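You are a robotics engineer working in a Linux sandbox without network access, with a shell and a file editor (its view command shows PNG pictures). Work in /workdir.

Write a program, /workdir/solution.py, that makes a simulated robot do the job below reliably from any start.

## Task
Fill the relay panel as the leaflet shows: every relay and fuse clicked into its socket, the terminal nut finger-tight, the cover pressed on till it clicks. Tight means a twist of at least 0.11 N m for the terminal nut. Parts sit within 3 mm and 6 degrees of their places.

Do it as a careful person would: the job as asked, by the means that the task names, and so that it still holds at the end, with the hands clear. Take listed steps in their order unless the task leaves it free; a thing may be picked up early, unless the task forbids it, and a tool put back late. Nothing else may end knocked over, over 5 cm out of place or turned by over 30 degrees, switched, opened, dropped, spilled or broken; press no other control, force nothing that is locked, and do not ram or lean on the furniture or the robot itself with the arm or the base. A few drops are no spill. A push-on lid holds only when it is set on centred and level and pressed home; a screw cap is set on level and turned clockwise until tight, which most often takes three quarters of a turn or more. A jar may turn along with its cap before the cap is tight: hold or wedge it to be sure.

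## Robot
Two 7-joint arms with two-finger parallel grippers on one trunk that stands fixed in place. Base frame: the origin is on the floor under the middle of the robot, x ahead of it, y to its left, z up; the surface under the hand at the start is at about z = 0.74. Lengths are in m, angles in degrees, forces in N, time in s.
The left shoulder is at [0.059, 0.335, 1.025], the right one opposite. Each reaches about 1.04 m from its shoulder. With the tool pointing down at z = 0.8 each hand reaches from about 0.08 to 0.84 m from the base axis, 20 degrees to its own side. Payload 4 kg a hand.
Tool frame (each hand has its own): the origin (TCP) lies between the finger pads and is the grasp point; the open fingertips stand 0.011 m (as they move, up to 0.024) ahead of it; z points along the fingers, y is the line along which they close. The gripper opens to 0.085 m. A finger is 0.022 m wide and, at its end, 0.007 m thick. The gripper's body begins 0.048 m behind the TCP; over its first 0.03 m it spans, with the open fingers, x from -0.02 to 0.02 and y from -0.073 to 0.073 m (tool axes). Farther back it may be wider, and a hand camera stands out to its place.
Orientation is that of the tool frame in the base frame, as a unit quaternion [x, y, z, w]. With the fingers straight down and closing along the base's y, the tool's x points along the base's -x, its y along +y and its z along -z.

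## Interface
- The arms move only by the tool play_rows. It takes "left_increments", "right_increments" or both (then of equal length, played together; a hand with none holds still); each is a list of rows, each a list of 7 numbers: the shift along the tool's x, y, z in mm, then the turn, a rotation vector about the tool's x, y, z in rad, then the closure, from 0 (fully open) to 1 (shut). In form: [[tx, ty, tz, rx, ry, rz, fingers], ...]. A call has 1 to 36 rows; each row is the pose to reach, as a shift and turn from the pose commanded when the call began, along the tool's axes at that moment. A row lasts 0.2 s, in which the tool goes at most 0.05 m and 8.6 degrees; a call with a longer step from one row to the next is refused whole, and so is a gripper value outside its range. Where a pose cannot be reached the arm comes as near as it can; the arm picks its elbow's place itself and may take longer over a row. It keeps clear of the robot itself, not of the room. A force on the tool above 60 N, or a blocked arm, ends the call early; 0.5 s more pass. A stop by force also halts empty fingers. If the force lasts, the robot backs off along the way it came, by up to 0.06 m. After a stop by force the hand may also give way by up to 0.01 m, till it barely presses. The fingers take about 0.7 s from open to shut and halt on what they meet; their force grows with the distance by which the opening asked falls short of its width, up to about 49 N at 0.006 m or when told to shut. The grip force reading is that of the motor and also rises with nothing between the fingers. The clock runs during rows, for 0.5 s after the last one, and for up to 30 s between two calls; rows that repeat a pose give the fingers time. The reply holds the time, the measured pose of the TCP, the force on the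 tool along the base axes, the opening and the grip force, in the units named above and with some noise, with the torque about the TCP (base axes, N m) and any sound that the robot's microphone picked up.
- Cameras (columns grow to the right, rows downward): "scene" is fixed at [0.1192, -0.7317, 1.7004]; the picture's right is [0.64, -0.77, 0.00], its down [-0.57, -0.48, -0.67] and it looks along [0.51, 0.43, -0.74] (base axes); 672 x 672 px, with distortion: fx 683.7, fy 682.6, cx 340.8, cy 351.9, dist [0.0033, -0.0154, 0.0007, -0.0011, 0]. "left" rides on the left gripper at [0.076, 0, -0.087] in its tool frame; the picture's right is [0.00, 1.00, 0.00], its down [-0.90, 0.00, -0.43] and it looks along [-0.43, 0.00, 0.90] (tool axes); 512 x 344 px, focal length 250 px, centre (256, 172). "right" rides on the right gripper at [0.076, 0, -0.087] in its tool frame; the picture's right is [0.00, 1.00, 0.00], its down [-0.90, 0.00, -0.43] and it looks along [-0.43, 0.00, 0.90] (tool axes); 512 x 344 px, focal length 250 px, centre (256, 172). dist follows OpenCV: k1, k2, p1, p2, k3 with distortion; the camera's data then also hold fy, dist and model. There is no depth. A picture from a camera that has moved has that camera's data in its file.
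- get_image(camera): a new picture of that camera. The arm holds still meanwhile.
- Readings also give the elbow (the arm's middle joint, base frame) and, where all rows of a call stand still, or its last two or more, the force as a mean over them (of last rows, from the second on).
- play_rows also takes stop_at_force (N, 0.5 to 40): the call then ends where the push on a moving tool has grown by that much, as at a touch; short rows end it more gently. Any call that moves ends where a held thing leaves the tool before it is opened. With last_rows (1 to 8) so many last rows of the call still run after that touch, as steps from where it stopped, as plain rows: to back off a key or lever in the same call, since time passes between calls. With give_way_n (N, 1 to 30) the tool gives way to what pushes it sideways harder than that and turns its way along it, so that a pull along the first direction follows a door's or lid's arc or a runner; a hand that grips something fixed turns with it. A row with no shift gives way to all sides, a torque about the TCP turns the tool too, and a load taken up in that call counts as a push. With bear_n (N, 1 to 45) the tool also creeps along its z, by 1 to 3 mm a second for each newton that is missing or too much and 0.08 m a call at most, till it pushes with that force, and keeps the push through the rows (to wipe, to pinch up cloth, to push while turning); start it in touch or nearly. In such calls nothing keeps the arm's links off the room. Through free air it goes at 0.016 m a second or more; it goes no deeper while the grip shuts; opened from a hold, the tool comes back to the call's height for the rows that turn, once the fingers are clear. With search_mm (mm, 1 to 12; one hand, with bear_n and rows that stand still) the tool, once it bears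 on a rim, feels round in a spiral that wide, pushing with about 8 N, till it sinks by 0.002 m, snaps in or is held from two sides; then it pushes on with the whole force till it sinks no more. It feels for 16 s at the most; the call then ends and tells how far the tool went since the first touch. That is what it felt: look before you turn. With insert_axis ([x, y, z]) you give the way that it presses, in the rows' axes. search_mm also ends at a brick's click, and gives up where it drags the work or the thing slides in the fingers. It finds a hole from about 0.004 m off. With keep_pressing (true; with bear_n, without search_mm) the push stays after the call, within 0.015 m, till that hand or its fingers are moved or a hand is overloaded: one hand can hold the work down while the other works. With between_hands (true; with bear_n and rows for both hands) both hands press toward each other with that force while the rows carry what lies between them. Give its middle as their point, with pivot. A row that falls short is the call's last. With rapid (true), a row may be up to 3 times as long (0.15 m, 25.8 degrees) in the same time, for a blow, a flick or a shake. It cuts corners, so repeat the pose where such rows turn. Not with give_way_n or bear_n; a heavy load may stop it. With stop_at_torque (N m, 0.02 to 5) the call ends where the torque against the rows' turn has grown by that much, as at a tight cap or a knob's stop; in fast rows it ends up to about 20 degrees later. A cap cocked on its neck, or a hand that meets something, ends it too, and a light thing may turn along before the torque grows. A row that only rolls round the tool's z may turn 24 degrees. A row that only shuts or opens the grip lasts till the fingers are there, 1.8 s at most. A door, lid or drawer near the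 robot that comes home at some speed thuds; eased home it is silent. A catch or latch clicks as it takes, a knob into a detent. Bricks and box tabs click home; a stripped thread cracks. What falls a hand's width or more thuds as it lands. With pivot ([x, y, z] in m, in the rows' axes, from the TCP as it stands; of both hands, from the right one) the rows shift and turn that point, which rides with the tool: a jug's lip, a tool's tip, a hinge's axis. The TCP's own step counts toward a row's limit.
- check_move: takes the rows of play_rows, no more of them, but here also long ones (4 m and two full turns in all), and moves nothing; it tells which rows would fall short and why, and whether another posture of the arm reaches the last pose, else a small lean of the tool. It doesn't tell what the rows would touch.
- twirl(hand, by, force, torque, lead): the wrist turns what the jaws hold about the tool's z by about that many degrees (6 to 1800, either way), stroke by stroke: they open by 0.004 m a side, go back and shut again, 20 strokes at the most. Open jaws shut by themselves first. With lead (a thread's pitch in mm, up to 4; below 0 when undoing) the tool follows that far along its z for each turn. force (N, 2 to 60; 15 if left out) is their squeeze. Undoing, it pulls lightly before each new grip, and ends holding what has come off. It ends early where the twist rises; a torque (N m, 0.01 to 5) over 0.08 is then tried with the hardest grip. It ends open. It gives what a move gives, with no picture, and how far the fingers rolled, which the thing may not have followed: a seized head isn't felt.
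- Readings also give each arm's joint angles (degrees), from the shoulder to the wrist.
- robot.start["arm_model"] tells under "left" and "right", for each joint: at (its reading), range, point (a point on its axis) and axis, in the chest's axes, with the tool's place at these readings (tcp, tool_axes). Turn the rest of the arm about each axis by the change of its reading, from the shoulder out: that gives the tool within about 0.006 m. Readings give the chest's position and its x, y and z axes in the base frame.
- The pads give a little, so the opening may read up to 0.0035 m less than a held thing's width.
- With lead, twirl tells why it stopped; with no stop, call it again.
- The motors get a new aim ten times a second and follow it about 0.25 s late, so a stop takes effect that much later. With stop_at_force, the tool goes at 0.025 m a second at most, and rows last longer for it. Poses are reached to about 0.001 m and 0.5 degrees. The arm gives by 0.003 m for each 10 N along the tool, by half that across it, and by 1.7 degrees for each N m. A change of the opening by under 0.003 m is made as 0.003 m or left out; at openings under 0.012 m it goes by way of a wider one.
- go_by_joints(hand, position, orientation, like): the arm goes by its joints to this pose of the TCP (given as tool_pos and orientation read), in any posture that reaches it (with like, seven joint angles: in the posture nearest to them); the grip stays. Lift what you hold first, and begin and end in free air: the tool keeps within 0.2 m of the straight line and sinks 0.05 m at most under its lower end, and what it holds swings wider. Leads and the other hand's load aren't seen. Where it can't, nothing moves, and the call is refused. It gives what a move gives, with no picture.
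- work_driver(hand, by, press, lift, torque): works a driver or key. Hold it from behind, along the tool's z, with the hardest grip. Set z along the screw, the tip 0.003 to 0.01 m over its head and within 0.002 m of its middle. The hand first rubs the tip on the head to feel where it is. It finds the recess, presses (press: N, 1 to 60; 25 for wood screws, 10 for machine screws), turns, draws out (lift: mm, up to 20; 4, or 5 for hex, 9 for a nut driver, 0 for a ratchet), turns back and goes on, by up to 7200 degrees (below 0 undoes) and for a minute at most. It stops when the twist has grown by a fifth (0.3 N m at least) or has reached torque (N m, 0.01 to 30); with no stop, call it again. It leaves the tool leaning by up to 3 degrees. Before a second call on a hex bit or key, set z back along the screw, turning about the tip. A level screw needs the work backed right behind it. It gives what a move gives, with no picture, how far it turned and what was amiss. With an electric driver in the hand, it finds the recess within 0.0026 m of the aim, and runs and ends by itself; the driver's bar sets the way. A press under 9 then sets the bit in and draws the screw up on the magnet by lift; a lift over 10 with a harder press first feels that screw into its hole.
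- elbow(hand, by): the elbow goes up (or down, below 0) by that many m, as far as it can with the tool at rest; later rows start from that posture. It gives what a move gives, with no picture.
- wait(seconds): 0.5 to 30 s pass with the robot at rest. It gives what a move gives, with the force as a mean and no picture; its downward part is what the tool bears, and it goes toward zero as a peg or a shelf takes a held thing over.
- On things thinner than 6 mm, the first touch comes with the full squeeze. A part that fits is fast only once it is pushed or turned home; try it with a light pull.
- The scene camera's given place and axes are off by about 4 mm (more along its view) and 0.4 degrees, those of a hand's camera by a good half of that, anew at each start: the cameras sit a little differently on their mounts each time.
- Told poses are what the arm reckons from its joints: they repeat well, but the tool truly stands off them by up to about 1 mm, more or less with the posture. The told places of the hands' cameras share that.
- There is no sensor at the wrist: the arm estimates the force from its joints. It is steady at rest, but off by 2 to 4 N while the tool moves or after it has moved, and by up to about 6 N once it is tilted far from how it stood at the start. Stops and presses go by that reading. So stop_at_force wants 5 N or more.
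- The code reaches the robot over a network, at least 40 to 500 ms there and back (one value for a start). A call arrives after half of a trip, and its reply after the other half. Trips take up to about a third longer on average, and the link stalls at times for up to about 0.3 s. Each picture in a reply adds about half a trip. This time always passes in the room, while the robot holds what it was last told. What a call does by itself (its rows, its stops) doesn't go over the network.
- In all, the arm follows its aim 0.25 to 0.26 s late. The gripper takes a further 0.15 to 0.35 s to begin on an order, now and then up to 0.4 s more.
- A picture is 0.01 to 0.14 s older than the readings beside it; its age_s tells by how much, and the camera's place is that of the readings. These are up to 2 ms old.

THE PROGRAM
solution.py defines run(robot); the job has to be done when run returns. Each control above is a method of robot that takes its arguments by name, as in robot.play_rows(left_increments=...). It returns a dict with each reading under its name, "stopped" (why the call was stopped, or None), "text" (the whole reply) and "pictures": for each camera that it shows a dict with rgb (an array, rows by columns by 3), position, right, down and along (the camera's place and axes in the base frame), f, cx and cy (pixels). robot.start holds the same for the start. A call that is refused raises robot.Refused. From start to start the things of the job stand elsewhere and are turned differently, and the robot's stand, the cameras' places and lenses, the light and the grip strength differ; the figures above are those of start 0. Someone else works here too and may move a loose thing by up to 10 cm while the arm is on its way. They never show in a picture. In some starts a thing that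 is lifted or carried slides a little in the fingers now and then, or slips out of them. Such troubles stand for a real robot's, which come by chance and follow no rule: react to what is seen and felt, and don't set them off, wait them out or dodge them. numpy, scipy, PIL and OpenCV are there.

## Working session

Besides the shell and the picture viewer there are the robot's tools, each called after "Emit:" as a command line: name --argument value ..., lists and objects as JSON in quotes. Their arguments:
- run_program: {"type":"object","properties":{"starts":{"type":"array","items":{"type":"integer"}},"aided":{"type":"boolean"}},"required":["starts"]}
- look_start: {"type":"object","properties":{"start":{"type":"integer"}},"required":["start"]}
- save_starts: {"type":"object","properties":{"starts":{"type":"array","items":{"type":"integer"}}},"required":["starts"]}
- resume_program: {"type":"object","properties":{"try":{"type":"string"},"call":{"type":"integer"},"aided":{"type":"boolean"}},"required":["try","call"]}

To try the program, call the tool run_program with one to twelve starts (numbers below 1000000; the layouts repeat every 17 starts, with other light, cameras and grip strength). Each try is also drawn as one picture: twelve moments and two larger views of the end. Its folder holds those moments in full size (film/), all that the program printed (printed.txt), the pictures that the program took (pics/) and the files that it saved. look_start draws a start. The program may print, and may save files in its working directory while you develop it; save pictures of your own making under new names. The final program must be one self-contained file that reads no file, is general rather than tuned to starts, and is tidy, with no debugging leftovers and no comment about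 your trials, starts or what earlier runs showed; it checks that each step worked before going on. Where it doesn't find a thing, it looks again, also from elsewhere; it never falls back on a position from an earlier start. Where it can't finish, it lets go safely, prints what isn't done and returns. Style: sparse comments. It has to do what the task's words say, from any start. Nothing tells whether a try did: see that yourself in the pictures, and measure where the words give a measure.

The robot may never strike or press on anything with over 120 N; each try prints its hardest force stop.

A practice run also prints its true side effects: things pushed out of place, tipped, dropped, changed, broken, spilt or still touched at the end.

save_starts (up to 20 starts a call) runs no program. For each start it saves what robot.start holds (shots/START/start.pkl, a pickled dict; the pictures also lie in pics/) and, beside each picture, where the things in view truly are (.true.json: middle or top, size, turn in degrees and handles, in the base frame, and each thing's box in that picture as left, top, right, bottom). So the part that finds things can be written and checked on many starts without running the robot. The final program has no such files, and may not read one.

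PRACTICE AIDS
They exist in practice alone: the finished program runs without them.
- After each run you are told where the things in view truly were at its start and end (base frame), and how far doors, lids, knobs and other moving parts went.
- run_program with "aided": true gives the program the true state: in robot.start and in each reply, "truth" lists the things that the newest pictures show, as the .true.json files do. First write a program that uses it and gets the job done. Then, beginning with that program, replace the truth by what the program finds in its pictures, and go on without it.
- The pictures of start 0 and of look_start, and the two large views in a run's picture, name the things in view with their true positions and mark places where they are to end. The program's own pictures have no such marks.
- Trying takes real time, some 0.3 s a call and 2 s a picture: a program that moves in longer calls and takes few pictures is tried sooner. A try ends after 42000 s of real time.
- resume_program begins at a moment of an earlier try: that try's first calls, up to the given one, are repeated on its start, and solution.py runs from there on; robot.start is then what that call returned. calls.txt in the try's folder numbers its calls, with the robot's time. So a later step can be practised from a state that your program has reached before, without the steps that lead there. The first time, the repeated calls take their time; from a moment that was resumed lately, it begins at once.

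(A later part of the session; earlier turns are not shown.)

```bash
cd /workdir && cat src/c_rig.py src/d_view.py
```

```text
class Rig:
    """The robot's controls, in terms of tool poses in the base frame."""

    def __init__(self, robot):
        self.robot = robot
        self.arms = [Arm(robot.start, side) for side in SIDES]
        self.sounds = ""
        self.lost = None

    def other(self, arm):
        return self.arms[arm is self.arms[0]]

    def holder(self):
        return next((arm for arm in self.arms if arm.load), None)

    def call(self, name, **arguments):
        try:
            return getattr(self.robot, name)(**arguments)
        except self.robot.Refused as refusal:
            raise Refusal(f"{name} was refused: {refusal}")

    def take_in(self, reply, arm, goal):
        """Reads the reply to a move; tells why the move stopped, or None."""
        for each in self.arms:
            each.read(reply)
        self.sounds += "".join(line for line in reply["text"].splitlines() if line.startswith("heard"))
        arrived = goal is not None and not reply["stopped"] and np.less(gap(arm.T, goal), (5 * MM, 3)).all()
        arm.aim = (goal if arrived else arm.T).copy()
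        for each in self.arms:
            if each.load and each.width < each.span - 4 * MM:
                self.lost, each.load = replace(each.load, T=each.T @ each.load.T), None
                raise Trouble(f"the {self.lost.name} slipped out of the {each.side} hand")
        return reply["stopped"]

    def clicked(self):
        return "snap" in self.sounds or "click" in self.sounds

    def play(self, arm, poses, closures=None, **options):
        """Plays these poses as rows; tells why the call stopped, or None."""
        closures = closures or [arm.closure] * len(poses)
        steps = [untwist(inv(arm.aim) @ T) for T in poses]
        rows = [[*(v[:3] / MM).tolist(), *v[3:].tolist(), closure] for v, closure in zip(steps, closures)]
        reply = self.call("play_rows", **{arm.side + "_increments": rows}, **options)
        arm.closure = closures[-1]
        return self.take_in(reply, arm, None if "bear_n" in options else poses[-1])

    def line(self, arm, T, step=0.04, **options):
        """Moves straight to a pose; tells why it stopped, or None."""
        poses = between(arm.aim, T, step)
        for i in range(0, len(poses), 30):
            stopped = self.play(arm, poses[i:i + 30], **options)
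            if stopped:
                return stopped
        return None

    def check_arrival(self, arm, T, stopped):
        if stopped or gap(arm.T, T)[0] > 6 * MM:
            raise (Trouble if stopped else Refusal)(f"the {arm.side} hand did not get there ({stopped or 'out of reach'})")

    def move(self, arm, T, step=0.04):
        if not np.less(gap(arm.aim, T), (0.2 * MM, 0.1)).all():
            self.check_arrival(arm, T, self.line(arm, T, step))

    def feel(self, arm, T, step=2.5 * MM, force=8):
        """Moves to a pose or till it touches something; tells how far it fell short."""
        self.line(arm, T, step, stop_at_force=force)
        return gap(arm.T, T)[0]

    def wiggle_in(self, arm):
        """Feels round for the way in under the load, and bears down once it is found."""
        self.play(arm, [arm.aim] * 5, bear_n=45, search_mm=4, insert_axis=(-arm.aim[2, :3]).tolist())

    def shove(self, arm):
        self.feel(arm, shift(z=-0.05) @ arm.aim, 1.8 * MM, 40)

    def holds_fast(self, arm):
        """Tries the load with a light pull."""
        return self.feel(arm, shift(z=0.012) @ arm.aim, MM, 8) > 6 * MM

    def twirl(self, arm, degrees):
        """One stroke on the nut, clockwise or back; tells whether it met the torque."""
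        reply = self.call("twirl", hand=arm.side, by=degrees, force=15, torque=TORQUE, lead=math.copysign(LEAD / MM, degrees))
        self.take_in(reply, arm, None)
        arm.closure = closure_for(arm.width)
        return "torque asked for" in reply["text"]

    def grip(self, arm, width):
        if abs(closure_for(width) - arm.closure) > 0.005:
            self.play(arm, [arm.aim], [closure_for(width)])

    def release(self, arm, by):
        arm.load = None
        self.grip(arm, arm.width + by)

    def swing(self, arm, T, q, splits=2):
        """Goes by the joints to a pose, in the posture q; a swing that is refused is tried in halves."""
        try:
            reply = self.call("go_by_joints", hand=arm.side, position=T[:3, 3].tolist(), like=np.degrees(q).tolist(),
                              orientation=Rotation.from_matrix(T[:3, :3]).as_quat().tolist())
        except Refusal:
            if not splits:
                raise
            half = (arm.q + q) / 2
            self.swing(arm, arm.forward(half)[0], half, splits - 1)
            self.swing(arm, T, q, splits - 1)
        else:
            self.check_arrival(arm, T, self.take_in(reply, arm, T))

    @contextmanager
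    def visiting(self, arm, opening=None):
        """Whatever happens meanwhile, the hand comes back the way it went; with no load, it opens first."""
        outside = arm.aim.copy()
        try:
            yield
        finally:
            if opening and not arm.load and arm.closure > closure_for(opening):
                self.grip(arm, opening)
            self.line(arm, outside, 0.02)

    def shoot(self, arm):
        """A picture by an arm's camera, with the boxes of the hands as they stand."""
        picture = self.call("get_image", camera=arm.side)["pictures"][arm.side]
        return picture, [(each.T, [grown(b, MM) for b in finger_boxes(each.width)] + HAND_BOXES[:1 if each is arm else None])
                         for each in self.arms]


# ---------------------------------------------------------------- pictures

TABLE = 0.74
FIELD_ORIGIN, FIELD_STEP, FIELD_SIZE = np.array([0.20, -0.85]), 3 * MM, (280, 560)
# hue, its tolerance, and the saturation at which a pixel half belongs to the colour
HUES = {"red": (0, 9, 0.38), "orange": (20, 6.5, 0.45), "yellow": (46, 7, 0.45), "green": (131, 14, 0.3),
        "blue": (222, 14, 0.36), "purple": (267, 18, 0.28), "wood": (31, 5, 0.25)}


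def ramp(x, zero, one):
    return np.clip((x - zero) / (one - zero), 0, 1)


def blur(image, sigma):
    return cv2.GaussianBlur(image, (0, 0), sigma)


def table_colour(pictures):
    """The commonest colour in these pictures, which serves as the camera's neutral grey."""
    pixels = np.concatenate([p["rgb"][:200:4, ::4].reshape(-1, 3) for p in pictures]) + 0.5
    colour = np.median(pixels, 0)
    for _ in range(4):
        ratio = pixels / colour
        level = ratio.mean(1)
        alike = (np.abs(ratio / level[:, None] - 1).max(1) < 0.05) & (np.abs(level - 1) < 0.25)
        if alike.sum() > 100:
            colour = np.median(pixels[alike], 0)
    return colour.astype(np.float32)


@dataclass(eq=False)
class Camera:
    grey: np.ndarray
    mount: np.ndarray = field(default_factory=pose)


class View:
    """A picture with its camera, and the depth of the known things that may hide others in it."""

    def __init__(self, picture, camera):
        self.camera = camera
        self.told = pose(np.column_stack([picture["right"], picture["down"], picture["along"]]), picture["position"])
        self.f, self.centre = float(picture["f"]), np.array([picture["cx"], picture["cy"]], np.float32)
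        self.rgb = blur(picture["rgb"].astype(np.float32) / camera.grey, 0.7)
        self.size = np.array(self.rgb.shape[1::-1])
        self.hue, self.saturation, self.value = cv2.split(cv2.cvtColor(self.rgb, cv2.COLOR_RGB2HSV))
        self.depth = np.full(self.rgb.shape[:2], 9.0, np.float32)
        gx, gy = cv2.Scharr(self.rgb, -1, 1, 0) / 32, cv2.Scharr(self.rgb, -1, 0, 1) / 32
        xx, yy, xy = (gx * gx).mean(2), (gy * gy).mean(2), (gx * gy).mean(2)
        slope = np.sqrt(xx + yy)
        strength = slope / (cv2.dilate(slope, np.ones((5, 5))) + 2.5 * np.median(slope) + 0.002)
        self.edges = np.dstack([xx - yy, 2 * xy]) * (strength / (xx + yy + 1e-12))[..., None]

    @property
    def T(self):
        return self.told @ self.camera.mount

    @property
    def eye(self):
        return self.T[:3, 3]

    def project(self, points):
        local = apply(inv(self.T), points)
        return self.centre + self.f * local[..., :2] / np.maximum(local[..., 2:], 1e-3), local[..., 2]

    def place(self, X):
        """Pixels of camera-frame points (poses by 3 by points), and whether nothing known hides them."""
        depth = np.maximum(X[:, 2], 1e-3)
        u, v = self.centre[0] + self.f * X[:, 0] / depth, self.centre[1] + self.f * X[:, 1] / depth
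        return u, v, depth < cv2.remap(self.depth, u, v, cv2.INTER_NEAREST) + 3 * MM

    def shows(self, point, border=12, slack=0.02):
        pixel, depth = self.project(point)
        if depth < 0.03 or (pixel < border).any() or (pixel > self.size - 1 - border).any():
            return False
        return depth < self.depth[int(pixel[1]), int(pixel[0])] + slack

    def block(self, T, boxes):
        C = inv(T) @ self.T
        for b in boxes:
            pixels, depth = self.project(apply(T, corners(b)))
            low, high = np.clip([pixels.min(0), pixels.max(0) + 2], 0, self.size).astype(int)
            if depth.max() < 0.01 or (high <= low).any():
                continue
            u = ((np.arange(low[0], high[0]) - self.centre[0]) / self.f).astype(np.float32)
            v = ((np.arange(low[1], high[1]) - self.centre[1]) / self.f).astype(np.float32)[:, None]
            enter, leave = 0.01, 9.0
            for (x, y, z, origin), ends in zip(C[:3].tolist(), b.T.tolist()):
                ray = 1 / (x * u + y * v + z + 1e-7)
                one, two = (ends[0] - origin) * ray, (ends[1] - origin) * ray
                enter, leave = np.maximum(enter, np.minimum(one, two)), np.minimum(leave, np.maximum(one, two))
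            window = self.depth[low[1]:high[1], low[0]:high[0]]
            np.minimum(window, np.where(enter < leave, enter, 9.0), out=window)

    def mask(self, colour):
        """How far each pixel belongs to a colour, from 0 to 1."""
        if colour in HUES:
            hue, tolerance, half = HUES[colour]
            off = np.abs((self.hue - hue + 180) % 360 - 180)
            return (ramp(off, 1.3 * tolerance, 0.7 * tolerance) * ramp(self.saturation, 0.6 * half, 1.4 * half)
                    * ramp(self.value, 0.25, 0.45))
        if colour == "black":
            return ramp(self.value, 0.68, 0.42) * ramp(self.saturation, 0.35, 0.2)
        tint = blur(self.rgb[..., 2] - self.rgb[..., 0], 1.5) / (blur(self.value, 1.5) + 0.05)
        if colour == "cream":
            return ramp(tint, -0.03, -0.08) * ramp(self.saturation, 0.32, 0.22) * ramp(self.value, 0.9, 1.15)
        neutral = ramp(cv2.dilate(self.saturation, np.ones((5, 5))), 0.26, 0.18) * ramp(self.value, 0.45, 0.6)
        if colour == "glass":
            return ramp(tint, 0.02, 0.05) * neutral
        around = cv2.medianBlur(np.uint8(ramp(tint[::4, ::4], -0.01, 0.054) * 255), 31) / np.float32(4000) - 0.01
        return ramp(tint - cv2.resize(around, tint.shape[::-1]), 0.008, 0.028) * neutral

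    def layers(self, colour, sigma):
        """Edge directions, and a colour's mask with its slope, blurred for a search within sigma pixels."""
        wide = math.hypot(sigma, 1.2)
        mask = blur(self.mask(colour), max(sigma, 0.8)) if colour else np.zeros_like(self.value)
        slope = [cv2.Scharr(mask, -1, *way) * (2.5 * wide / 32) for way in ((1, 0), (0, 1))]
        return np.dstack([blur(self.edges, sigma) * (wide / 1.2) ** 0.8, *slope]), mask


def field_points(z):
    i, j = np.indices(FIELD_SIZE)
    return np.dstack([FIELD_ORIGIN[0] + i * FIELD_STEP, FIELD_ORIGIN[1] + j * FIELD_STEP, np.full(FIELD_SIZE, z)])


def votes(views, colour, heights):
    """For level grids over the table: how far the views show the colour there (up to 0.5) or another (-0.5)."""
    total, count = np.zeros((2, len(heights), *FIELD_SIZE), np.float32)
    i, j = np.ogrid[:FIELD_SIZE[0], :FIELD_SIZE[1]]
    for view in views:
        image = np.dstack([view.mask(colour), view.depth])
        K = np.array([[view.f, 0, view.centre[0]], [0, view.f, view.centre[1]], [0, 0, 1]])
        for k, z in enumerate(heights):
            grid = np.array([[0, FIELD_STEP, FIELD_ORIGIN[0]], [FIELD_STEP, 0, FIELD_ORIGIN[1]], [0, 0, TABLE + z], [0, 0, 1]])
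            H = K @ inv(view.T)[:3] @ grid
            seen = cv2.warpPerspective(image, H, FIELD_SIZE[::-1], flags=cv2.INTER_NEAREST | cv2.WARP_INVERSE_MAP)
            depth = np.float32(H[2, 0] * j + H[2, 2]) + np.float32(H[2, 1] * i)
            weight = (depth > 0.03) & (depth < seen[..., 1]) & (depth < 0.65)
            total[k] += (seen[..., 0] - 0.5) * weight
            count[k] += weight
    return total / (count + 0.5), count


def search_flat(views, probes, yaws):
    """Best pose on the table for probes: (colour, height, [(box, weight), ...]). Gives the pose and its score."""
    maps = [votes(views, colour, [z])[0][0] for colour, z, _ in probes]
    reach = math.ceil(max(np.linalg.norm(np.abs(b[:, :2]).max(0)) for *_, zones in probes for b, _ in zones) / FIELD_STEP)
    offsets = np.dstack([*np.mgrid[-reach:reach + 1, -reach:reach + 1] * FIELD_STEP, np.zeros((2 * reach + 1,) * 2)])
    best = (None, -np.inf)
    for yaw in yaws:
        local, score = apply(turn("z", -yaw), offsets)[..., :2], 0
        for share, (*_, zones) in zip(maps, probes):
            inside = [((local >= b[0, :2]) & (local <= b[1, :2])).all(2) for b, _ in zones]
            kernel = sum(m * (weight / max(1, m.sum())) for m, (_, weight) in zip(inside, zones))
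            score = score + cv2.filter2D(share, -1, kernel.astype(np.float32), borderType=cv2.BORDER_CONSTANT)
        if score.max() > best[1]:
            at = FIELD_ORIGIN + np.array(np.unravel_index(score.argmax(), FIELD_SIZE)) * FIELD_STEP
            best = (shift(*at, TABLE) @ turn("z", yaw), float(score.max()))
    return best


# ---------------------------------------------------------------- fitting shapes to pictures

def rectangle(half_x, half_y, z, x=0.0, y=0.0):
    return np.array([(x + i * half_x, y + j * half_y, z) for i, j in ((1, 1), (-1, 1), (-1, -1), (1, -1))]) * MM


def polygon(sides, radius, z, x=0.0, y=0.0):
    return np.array([heading((k + 0.5) * 360 / sides) * radius + (x, y, z) for k in range(sides)]) * MM


def loop(ring):
    return list(zip(ring, np.roll(ring, -1, 0)))


class Shape:
    """Sample points on the edges and faces of a convex body between two rings, and on wires that it may hide."""

    def __init__(self, low, high, wires=(), step=7 * MM):
        self.core = np.array([np.r_[low, high].min(0), np.r_[low, high].max(0)])
        self.middle = self.core.mean(0)
        n = len(low)
        walls = [unit(np.cross(low[(k + 1) % n] - low[k], high[k] - low[k])) for k in range(n)]
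        edges = [(*e, walls[k], -UP) for k, e in enumerate(loop(low))]
        edges += [(*e, walls[k], UP) for k, e in enumerate(loop(high))]
        edges += [(low[k], high[k], walls[k - 1], walls[k]) for k in range(n)]
        edges += [(a, b, 0 * UP, 0 * UP) for a, b in wires]
        rows = []
        for a, b, one, two in edges:
            length = np.linalg.norm(b - a)
            count = max(1, round(length / step))
            along = unit(np.cross(one, two)) if one.any() else unit(b - a)
            rows += [[*(a + (b - a) * (k + 0.5) / count), *along, *one, *two, length / count] for k in range(count)]
        rows = np.array(rows, np.float32)
        self.points, self.along, self.one, self.two, self.length = np.hsplit(rows, [3, 6, 9, 12])
        self.wire = ~self.one.any(1)
        self.inner = (self.middle + 0.55 * (np.r_[low, high] - self.middle)).astype(np.float32)

    def outline(self, view, poses):
        """The edge samples for each pose: camera place, pixel, image normal, weight, and side of the body (or 0)."""
        C = (inv(view.T) @ poses).astype(np.float32)
        R, t = C[:, :3, :3], C[:, :3, 3:]
        eye = -(t.transpose(0, 2, 1) @ R)[:, 0]
        X = R @ self.points.T + t
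        u, v, free = view.place(X)
        one, two = (eye @ n.T > (n * self.points).sum(1) for n in (self.one, self.two))
        front = one | two
        if self.wire.any():
            front[:, self.wire] = ~hidden(self.points[self.wire], eye, self.core)
        normal = np.cross(X, R @ self.along.T, axis=1)
        size = np.hypot(normal[:, 0], normal[:, 1]) + 1e-9
        weight = self.length.T * (front & free) * np.minimum(size / np.maximum(X[:, 2], 1e-3), 1)
        return X, u, v, normal[:, 0] / size, normal[:, 1] / size, weight, two.astype(np.float32) - one

    def evidence(self, view, layers, poses, tinted):
        """For each pose, how well the view bears it out, and the most that it could."""
        edges, mask = layers
        _, u, v, nx, ny, weight, rim = self.outline(view, poses)
        seen = cv2.remap(edges, u, v, cv2.INTER_LINEAR)
        score = seen[..., 0] * (nx * nx - ny * ny) + seen[..., 1] * 2 * nx * ny - 0.2
        score += tinted * (rim * (seen[..., 2] * nx + seen[..., 3] * ny) - 0.2 * np.abs(rim))
        got, most = (weight * score).sum(1), (weight * (1 + tinted * np.abs(rim))).sum(1) * 0.8
        C = (inv(view.T) @ poses).astype(np.float32)
        u, v, free = view.place(C[:, :3, :3] @ self.inner.T + C[:, :3, 3:])
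        share = 0.3 * tinted * self.length[~self.wire].sum() / len(self.inner)
        got += share * (free * (cv2.remap(mask, u, v, cv2.INTER_LINEAR) - 0.5)).sum(1)
        return got, most + 0.5 * share * free.sum(1)

    def matches(self, view, T, radius):
        """Picture edges near the samples: the samples' camera places, pixels per metre there, offsets and weights."""
        X, u, v, nx, ny, weight, _ = (a[0] for a in self.outline(view, T[None]))
        steps = np.linspace(-1, 1, 2 * math.ceil(3 * radius) + 3, dtype=np.float32) * (radius + 0.4)
        seen = cv2.remap(view.edges, u[:, None] + nx[:, None] * steps, v[:, None] + ny[:, None] * steps, cv2.INTER_CUBIC)
        line = seen[..., 0] * (nx * nx - ny * ny)[:, None] + seen[..., 1] * (2 * nx * ny)[:, None]
        before, here, after = line[:, :-2], line[:, 1:-1], line[:, 2:]
        merit = here * (here > before) * (here >= after) * np.exp(-(steps[1:-1] / radius) ** 2)
        at = np.arange(len(u)), merit.argmax(1)
        bend = np.minimum(before[at] - 2 * here[at] + after[at], -1e-6)
        offset = steps[1:-1][at[1]] + (steps[1] - steps[0]) * 0.5 * (before[at] - after[at]) / bend
        good = (weight > 0) & (merit[at] > 0.15)
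        X, nx, ny = X.T[good], nx[good], ny[good]
        slope = np.column_stack([nx, ny, -(nx * X[:, 0] + ny * X[:, 1]) / X[:, 2]]) * view.f / X[:, 2:]
        return X, slope, offset[good], (weight / self.length[:, 0] * here[at] ** 2)[good]


def sigmas(spread):
    return np.r_[np.multiply(spread[:3], MM), np.radians(spread[3:])]


def adjust(views, shapes, poses, spread, radii, cameras=(), frame=np.eye(3)):
    """Moves shapes, and the mounts of these cameras, till the shapes' edges lie on the pictures' edges.

    The spread (three mm, three degrees, along the frame's axes) tells how far a shape may be off."""
    poses = list(poses)
    scale = np.r_[np.tile(sigmas(spread), len(shapes)), np.tile(sigmas((2, 2, 2, 0.3, 0.3, 0.3)), len(cameras))]
    total = np.zeros(len(scale))
    for radius in radii:
        normal, pull = np.eye(len(scale)), -total
        for view, (k, shape) in itertools.product(views, enumerate(shapes)):
            X, slope, offset, weight = shape.matches(view, poses[k], radius)
            J = np.zeros((len(X), len(scale)))
            arm, way = apply(view.T, X) - apply(poses[k], shape.middle), slope @ view.T[:3, :3].T
            J[:, 6 * k:6 * k + 6] = np.c_[way @ frame, np.cross(arm, way) @ frame]
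            if view.camera in cameras:
                at = 6 * (len(shapes) + cameras.index(view.camera))
                J[:, at:at + 6] = -np.c_[slope, np.cross(X, slope)]
            weighted = (J * scale).T * (weight / (1 + (2 * offset / radius) ** 2))
            normal, pull = normal + weighted @ (J * scale), pull + weighted @ offset
        step = np.linalg.solve(normal, pull)
        total += step
        steps = (step * scale).reshape(-1, 6)
        for k, shape in enumerate(shapes):
            about = pose(frame, apply(poses[k], shape.middle))
            poses[k] = about @ twist(steps[k]) @ inv(about) @ poses[k]
        for camera, v in zip(cameras, steps[len(shapes):]):
            camera.mount = camera.mount @ twist(v)
    return poses


class Fit:
    """Searches the pose of a shape that agrees best with some views."""

    def __init__(self, views, colour, near, prior=None):
        self.views, self.colour, self.near, self.prior = views, colour, near, prior
        self.tinted = {None: 0.0, "grey": 0.4}.get(colour, 1.0)
        self.random = np.random.default_rng(0)
        self.cache = {}

    def layers(self, reach):
        if reach not in self.cache:
            self.cache[reach] = [v.layers(self.colour, max(0.5, reach * v.f / max(0.05, v.project(self.near)[1])))
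                                 for v in self.views]
        return self.cache[reach]

    def weigh(self, shape, poses, reach):
        return np.sum([shape.evidence(view, layers, poses, self.tinted)
                       for view, layers in zip(self.views, self.layers(reach))], 0)

    def score(self, shape, poses, reach):
        got = self.weigh(shape, poses, reach)[0] / (0.6 * shape.length.sum() * len(self.views))
        return got - self.prior(poses) if self.prior else got

    def quality(self, shape, T):
        got, most = self.weigh(shape, T[None], 0)[:, 0]
        return float(got / (most + 0.1 * shape.length.sum()))

    def climb(self, shape, seeds, spread, reach, rounds=6, crowd=40, frame=None):
        """Improves each seed by trying poses around it; spread is (mm, mm, mm, degrees, degrees, degrees).

        Gives the poses, best first, and their scores."""
        seeds = np.array(seeds)
        frame = np.eye(3) if frame is None else frame
        spread = sigmas(spread)
        rank = np.log(crowd / 5 + 0.5) - np.log(np.arange(1, crowd // 5 + 1))

        def moved(steps):
            steps = (steps * spread).reshape(len(seeds), -1, 2, 3) @ frame.T
            out = np.repeat(seeds[:, None], steps.shape[1], 1)
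            turns = Rotation.from_rotvec(steps[:, :, 1].reshape(-1, 3)).as_matrix().reshape(*steps.shape[:2], 3, 3)
            out[..., :3, :3] = turns @ out[..., :3, :3]
            out[..., :3, 3] += steps[:, :, 0] + (seeds[:, None, :3, :3] - out[..., :3, :3]) @ shape.middle
            return out.reshape(-1, 4, 4)

        for k in range(rounds):
            steps = self.random.standard_normal((len(seeds), crowd // 2, 6)) * 0.3 ** (k / rounds)
            steps = np.concatenate([steps, -steps], 1)
            order = np.argsort(-self.score(shape, moved(steps), reach).reshape(len(seeds), -1))[:, :len(rank)]
            seeds = moved(rank / rank.sum() @ np.take_along_axis(steps, order[..., None], 1))
        scores = self.score(shape, seeds, reach)
        order = np.argsort(-scores)
        return seeds[order], scores[order]

    def settle(self, shape, T, spread, reaches, frame=None):
        for k, reach in enumerate(reaches):
            T = self.climb(shape, [T], np.multiply(spread, 0.4 ** k), reach, 8, 60, frame)[0][0]
        return T
```

```bash
cd /workdir && cat src/e_things.py
```

```text
# ---------------------------------------------------------------- the things on the table

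PITCH = 46
SOCKET_TOP = 43
# rows as the leaflet orders them: place across the panel (mm), and the parts from left to right
ROWS = [(46, "grey black purple black grey"), (-8, "red yellow orange green blue"), (-47, "green blue yellow red orange")]
COLUMNS = [14 + PITCH * k for k in (2, 1, 0, -1, -2)]
STUD = (-28, -112)
LEAD, TORQUE = 1.25 * MM, 0.2
SOCKET_SIZES = [(16, 16), (6.6, 17.6), (6.6, 17.6)]


def socket_boxes(rows, columns, top):
    return [box((x - a, x + a), (y - b, y + b), (0, top)) for x, (a, b) in zip(rows, SOCKET_SIZES) for y in columns]


def top_wires(boxes):
    return [wire for b in boxes for wire in loop(corners(b)[[1, 3, 7, 5]])]


PANEL_SOCKETS = socket_boxes([x for x, _ in ROWS], COLUMNS, SOCKET_TOP)
PANEL_BOXES = [box(90, 150, (0, 8)), box(78.5, 133.5, (0, 22)), box(74.5, 129.5, (0, 28)), *PANEL_SOCKETS,
               box((STUD[0] - 10, STUD[0] + 10), (STUD[1] - 10, STUD[1] + 10), (0, 48)),
               box((78, 120), (-107, -93), (0, 22)), box((92, 126), (-118, -82), (0, 3))]
PANEL = Shape(rectangle(78.3, 133.3, 8), rectangle(78.3, 133.3, 21),
              top_wires([PANEL_BOXES[0], *PANEL_SOCKETS]) + loop(polygon(8, 11.5, 44, *STUD)), 14 * MM)
PANEL_PROBES = [("black", 0.028, [(box(78, 133, 0), 1)]),
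                ("wood", 0.008, [(box(90, 150, 0), 6), (box(80, 135, 0), -4), (box(110, 170, 0), -2)])]

WALLS = [box((380, 900), 2000, (0, 2000)), box(2000, (-1200, -670), (0, 2000))]

TRAY_BOXES = [box(85, 120, (0, 8)), *socket_boxes((48, -18, -62), PITCH * np.arange(-2, 3), 21)]
TRAY = Shape(rectangle(85, 120, 0), rectangle(85, 120, 7), top_wires(TRAY_BOXES[1:]), 14 * MM)
TRAY_PROBES = [("cream", 0.012, [(box(85, 120, 0), 4), (box(110, 145, 0), -4)])]

COVER_PROBES = [("glass", 0.04, [(box(130, 76, 0), 2.5), (box(165, 110, 0), -2)]),
                ("black", 0.066, [(box(40, 7, 0), 1), (box(55, 22, 0), -1)])]

# the leaflet stands like a tent; its frame lies under the middle of its foot edge, x to the back
LEAFLET_FACE = turn("y", 29.5)
LEAFLET_BOXES = [box((0, 110), 210, (0, 305))]
LEAFLET = Shape(rectangle(96, 210, 0, 96), rectangle(1, 210, 265, 151), step=20 * MM)
LEAFLET_PROBES = [("cream", 0.003, [(box((0, 12), 208, 0), 1), (box((-15, -1), 208, 0), -1),
                                    (box((0, 40), (215, 260), 0), -0.5), (box((0, 40), (-260, -215), 0), -0.5)])]


def best_views(views, point, count):
    """The views that show a point, nearest first."""
    return sorted((v for v in views if v.shows(point)), key=lambda v: np.linalg.norm(v.eye - point))[:count]


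def find_flat(views, shape, probes, yaws, least):
    """The pose of a thing that stands level on the table, or None if it shows less clearly than that."""
    T, score = search_flat(views, probes, yaws)
    if score < least:
        return None
    return adjust(views, [shape], [T], (8, 8, 0, 0, 0, 3), (7, 7, 6, 5, 4, 3, 2, 2, 1.5, 1.5))[0]


# ---------------------------------------------------------------- the loose parts

def blade_wires(places, half, length):
    ends = [np.array([(x - half, y, 0), (x - half, y, -length), (x + half, y, -length), (x + half, y, 0)]) * MM
            for x, y in places]
    return [wire for ring in ends for wire in loop(ring)[:3]]


class Kind:
    """A sort of part, gripped by its first box. That looks the same after each of the turns; the wires tell them apart."""

    def __init__(self, name, low, high, boxes, wires=(), turns=(np.eye(3),), step=4 * MM):
        self.name, self.boxes = name, boxes
        self.body = body = boxes[0]
        self.bare, self.whole = Shape(low, high), Shape(low, high, wires, step)
        self.skin = np.vstack([skin(b, 2 * step) for b in boxes])
        self.middle = self.bare.middle
        self.turns = [shift(*self.middle) @ pose(R) @ shift(*-self.middle) for R in turns]
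        self.tips = np.vstack([low, high, *(corners(b) for b in self.boxes[1:])])
        self.length = body[1, 2] - self.tips[:, 2].min()
        self.prongs = corners(boxes[-1])[::2] * (0.45, 0.94, 1)
        cells = (np.indices((10, 10, 10)).reshape(3, -1).T + 0.5) / 10
        self.filling = body[0] + cells * (body[1] - body[0])


CUBE_TURNS = [axes(z, np.roll(np.abs(z), k)) for z in np.r_[np.eye(3), -np.eye(3)] for k in (1, 2)]
OVER = [np.eye(3), np.diag([1, -1, -1])]
RELAY = Kind("relay", rectangle(13.7, 13.7, 0.3), rectangle(13.7, 13.7, 25.7),
             [box(14, 14, (0, 26)), box(11.2, 8.5, (-12, 0))],
             blade_wires(itertools.product((-8, 8), repeat=2), 3.1, 12), CUBE_TURNS)
FUSE = Kind("fuse", rectangle(14.3, 3.3, 0), rectangle(14.6, 4.4, 22),
            [box(14.6, 4.45, (0, 22)), box(12.2, 0.5, (-11, 0))],
            blade_wires([(-8.2, 0), (8.2, 0)], 4, 11), OVER)
NUT = Kind("nut", polygon(8, 11, 0), polygon(8, 10.7, 18), [box(11, 11, (0, 19))], turns=OVER)
COVER = Kind("cover", rectangle(40, 7, 55), rectangle(40, 7, 77), [box(40, 7, (55, 77)), box(133.5, 78.5, (0, 55))],
             loop(rectangle(133.3, 78.3, 0)) + loop(rectangle(133.3, 78.3, 54.5)), step=10 * MM)
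KINDS = {"grey": [RELAY], "black": [RELAY], "purple": [RELAY], "red": [FUSE, NUT],
         "orange": [FUSE], "yellow": [FUSE], "green": [FUSE], "blue": [FUSE]}
# the leaflet's steps in their order: each part with its place on the panel
STEPS = [[(FUSE if row else RELAY, colour, shift(x * MM, y * MM, SOCKET_TOP * MM) @ turn("z", 90))
          for y, colour in zip(COLUMNS, colours.split())] for row, (x, colours) in enumerate(ROWS)]
STEPS += [[(NUT, "red", shift(*np.multiply(STUD, MM), 44 * MM) @ turn("z", 112.5))],
          [(COVER, "black", shift(z=22 * MM) @ turn("z", 90))]]
ANY_WAY = Rotation.from_quat(np.random.default_rng(0).standard_normal((700, 4))).as_matrix()
LYING = np.array([(turn("z", yaw) @ turn("x", 90))[:3, :3] for yaw in range(0, 360, 10)])


@dataclass(eq=False)
class Part:
    kind: Kind
    colour: str
    T: np.ndarray
    quality: float = 0.0

    @property
    def name(self):
        return f"{self.colour} {self.kind.name}" if self.kind in (RELAY, FUSE) else self.kind.name

    @property
    def at(self):
        return apply(self.T, self.kind.middle)


def sunk(points):
    """A prior against poses that put these points into the table."""
    return lambda poses: 40 * np.maximum(0, TABLE - MM - (poses[:, 2, :3] @ points.T + poses[:, 2, 3:]).min(1))


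FACE_X, FACE_Y = np.mgrid[-10:11, -10:11]


def face_score(views, T, score):
    """The mean score of the upright pictures (a pixel a mm) of a face at this pose, by how squarely it is seen."""
    points = apply(T, np.dstack([FACE_X, FACE_Y, 0 * FACE_X]).reshape(-1, 3) * MM)
    got, weights = 0.0, 0.3
    for view in views:
        facing = float(unit(view.eye - T[:3, 3]) @ T[:3, 2])
        u, v, free = (a.reshape(FACE_X.shape) for a in view.place(np.float32(apply(inv(view.T), points).T[None])))
        if facing > 0.3 and free.mean() > 0.7:
            patch = cv2.remap(view.value, u, v, cv2.INTER_LINEAR)
            got, weights = got + facing * score(patch / (patch.mean() + 0.2)), weights + facing
    return got / weights


def lettered(patch):
    marks = np.abs(np.gradient(patch, axis=0))
    line = min(marks[(np.abs(FACE_Y) < 4) & (side * FACE_X > 0)].mean() for side in (-1, 1))
    return line - 2 * max(marks[side * FACE_Y > 5].mean() for side in (-1, 1))


def holed(patch):
    radius = np.hypot(FACE_X, FACE_Y)
    return np.median(patch[np.abs(radius - 7) < 1.5]) - np.percentile(patch[radius < 4], 30) - 0.12


def markings(views, kind, T):
    """How far its ends speak for a pose: a relay's top has a line of print along the blades, the nut's foot a hole."""
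    top = T @ shift(z=2 * kind.middle[2])
    if kind is RELAY:
        return 2.5 * np.clip(face_score(views, top, lettered), 0, 0.05)
    if kind is NUT:
        return face_score(views, T @ DOWN, holed) - face_score(views, top, holed)
    return 0.0


def tell_ends(fit, kind, T, spread, trust=0.0):
    """Of the poses in which the body looks the same, the one that fits with its blades and markings."""
    poses, scores = fit.climb(kind.whole, [T @ way for way in kind.turns], spread, 0.7 * MM, 3, 20)
    scores += trust * (np.abs(poses[:, :3, 0] @ T[:3, 0]) + poses[:, :3, 2] @ T[:3, 2] > 1.8)
    scores += [markings(fit.views, kind, P) for P in poses]
    return poses[scores.argmax()]


def spill(views, kind, colour, T):
    """How many times larger than a part the patch of its colour is."""
    ratios = []
    for view in views:
        labels = cv2.connectedComponents(np.uint8(view.mask(colour) > 0.5))[1]
        hull = cv2.convexHull(np.int32(view.project(apply(T, corners(kind.body)))[0]))
        under = labels[cv2.fillConvexPoly(np.zeros(labels.shape, np.uint8), hull, 1) > 0]
        if under.any():
            ratios.append((labels == np.bincount(under[under > 0]).argmax()).sum() / len(under))
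    return np.median(ratios) if ratios else 0.0


def fit_part(views, kind, colour, near):
    """The pose of a part near a point, in any position."""
    fit = Fit(views, colour, near, sunk(kind.tips[:8]))
    turns = np.r_[ANY_WAY if kind is FUSE else ANY_WAY[:200], LYING, [turn("z", a)[:3, :3] for a in range(0, 180, 15)]]
    seeds = np.tile(np.eye(4), (len(turns), 1, 1))
    seeds[:, :3, :3], seeds[:, :3, 3] = turns, near - turns @ kind.middle
    seeds[:, 2, 3] += fit.prior(seeds) / 40
    seeds = seeds[np.argsort(-fit.score(kind.bare, seeds, 3 * MM))[:10]]
    seeds, _ = fit.climb(kind.bare, seeds, (4, 4, 4, 11, 11, 11), 2 * MM, 5, 30)
    seeds, _ = fit.climb(kind.bare, seeds[:4], (1.5, 1.5, 1.5, 6, 6, 6), 0.7 * MM)
    fit.prior = sunk(kind.tips)
    T = tell_ends(fit, kind, seeds[0], (0.6, 0.6, 0.6, 2, 2, 2))
    T = fit.climb(kind.whole, [T], (0.8, 0.8, 0.8, 3, 3, 3), 0, 6, 60)[0][0]
    excess = max(0.0, spill(views, kind, colour, T) - 1.4) if colour in HUES else 0.0
    return Part(kind, colour, T, fit.quality(kind.bare, T) - 0.25 * excess)


def fit_load(views, part, spread, turnable=True):
    """How a part sits between the pads, from views placed in the tool's frame, and how well that shows.

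    The spread (mm along the tool's x and z, degrees about its y) tells how far it is likely to be off."""
    kind = part.kind

    def prior(poses):
        off = (poses[:, :3, :3] @ kind.middle + poses[:, :3, 3] - part.at) / MM
        turned = np.degrees(np.arcsin(np.minimum(1, np.abs(poses[:, 0, :3] @ part.T[2, :3]))))
        return 0.025 * np.log1p((off[:, 0] / spread[0]) ** 2 + (off[:, 2] / spread[1]) ** 2 + (turned / spread[2]) ** 2)

    fit = Fit(views, part.colour if part.colour in HUES else None, part.at, prior)
    about = shift(*part.at)
    steps = np.arange(-8, 9, 2) * MM
    seeds = np.array([about @ shift(x, 0, z) @ turn("y", a) @ inv(about) @ part.T
                      for x, z, a in itertools.product(steps, steps, range(-24, 25, 6))])
    seeds = np.r_[[part.T], seeds[np.argsort(-fit.score(kind.bare, seeds, MM))[:7]]]
    seeds, _ = fit.climb(kind.bare, seeds, (1, 0.3, 1, 0.3, 3, 0.3), 0.5 * MM, 5, 30)
    T, fit.prior = seeds[0], None
    if turnable:
        turned = tell_ends(fit, kind, T, (0.5, 0.2, 0.5, 0, 0, 0), 0.04)
        T = turned if gap(turned, T)[1] > 45 else T
    return T, fit.quality(kind.bare, T)


def fit_cover(views, start):
    """The cover however it has come to rest after a fall from that pose."""
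    near = apply(start, COVER.middle)
    fit = Fit(views, "black", near, sunk(COVER.tips))
    steps = fit.random.standard_normal((6000, 6)) * sigmas((25, 25, 0, 14, 14, 10))
    steps[:, 2] = fit.random.uniform(TABLE + COVER.middle[2], near[2] + 0.01, len(steps)) - near[2]
    seeds = np.array([shift(*near) @ twist(step) @ shift(*-near) @ start for step in steps])
    seeds = seeds[np.argsort(-fit.score(COVER.bare, seeds, 4 * MM))[:16]]
    seeds, _ = fit.climb(COVER.bare, seeds, (5, 5, 5, 8, 8, 8), 2 * MM, 6, 40)
    seeds, _ = fit.climb(COVER.whole, seeds[:6], (1, 1, 1, 5, 5, 2), 2 * MM, 6, 60)
    T = fit.settle(COVER.whole, seeds[0], (1, 1, 1, 1.5, 1.5, 1), (MM, 0))
    return Part(COVER, "black", T, fit.quality(COVER.bare, T))


def spots(views, colour):
    """Places where the views agree on a small patch of this colour, the clearest first."""
    heights = np.array([5, 14, 25, 36, 48, 58]) * MM
    levels = []
    for z, share, count in zip(heights, *votes(views, colour, heights)):
        share = np.where(count > 1, share + 0.5, 0)
        around = blur(share, 9) / (blur(np.float32(count > 1), 9) + 0.01)
        levels.append(blur(share, 1.7 if colour in HUES else 2.6) - around - 2 * z)
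    levels = np.array(levels)
    best = levels.max(0)
    peaks = np.argwhere((best == ndimage.maximum_filter(best, 7)) & (best > 0.22))
    return [(np.r_[FIELD_ORIGIN + FIELD_STEP * peak, TABLE + heights[levels[:, peak[0], peak[1]].argmax()]], best[tuple(peak)])
            for peak in sorted(peaks, key=lambda peak: -best[tuple(peak)])]
```

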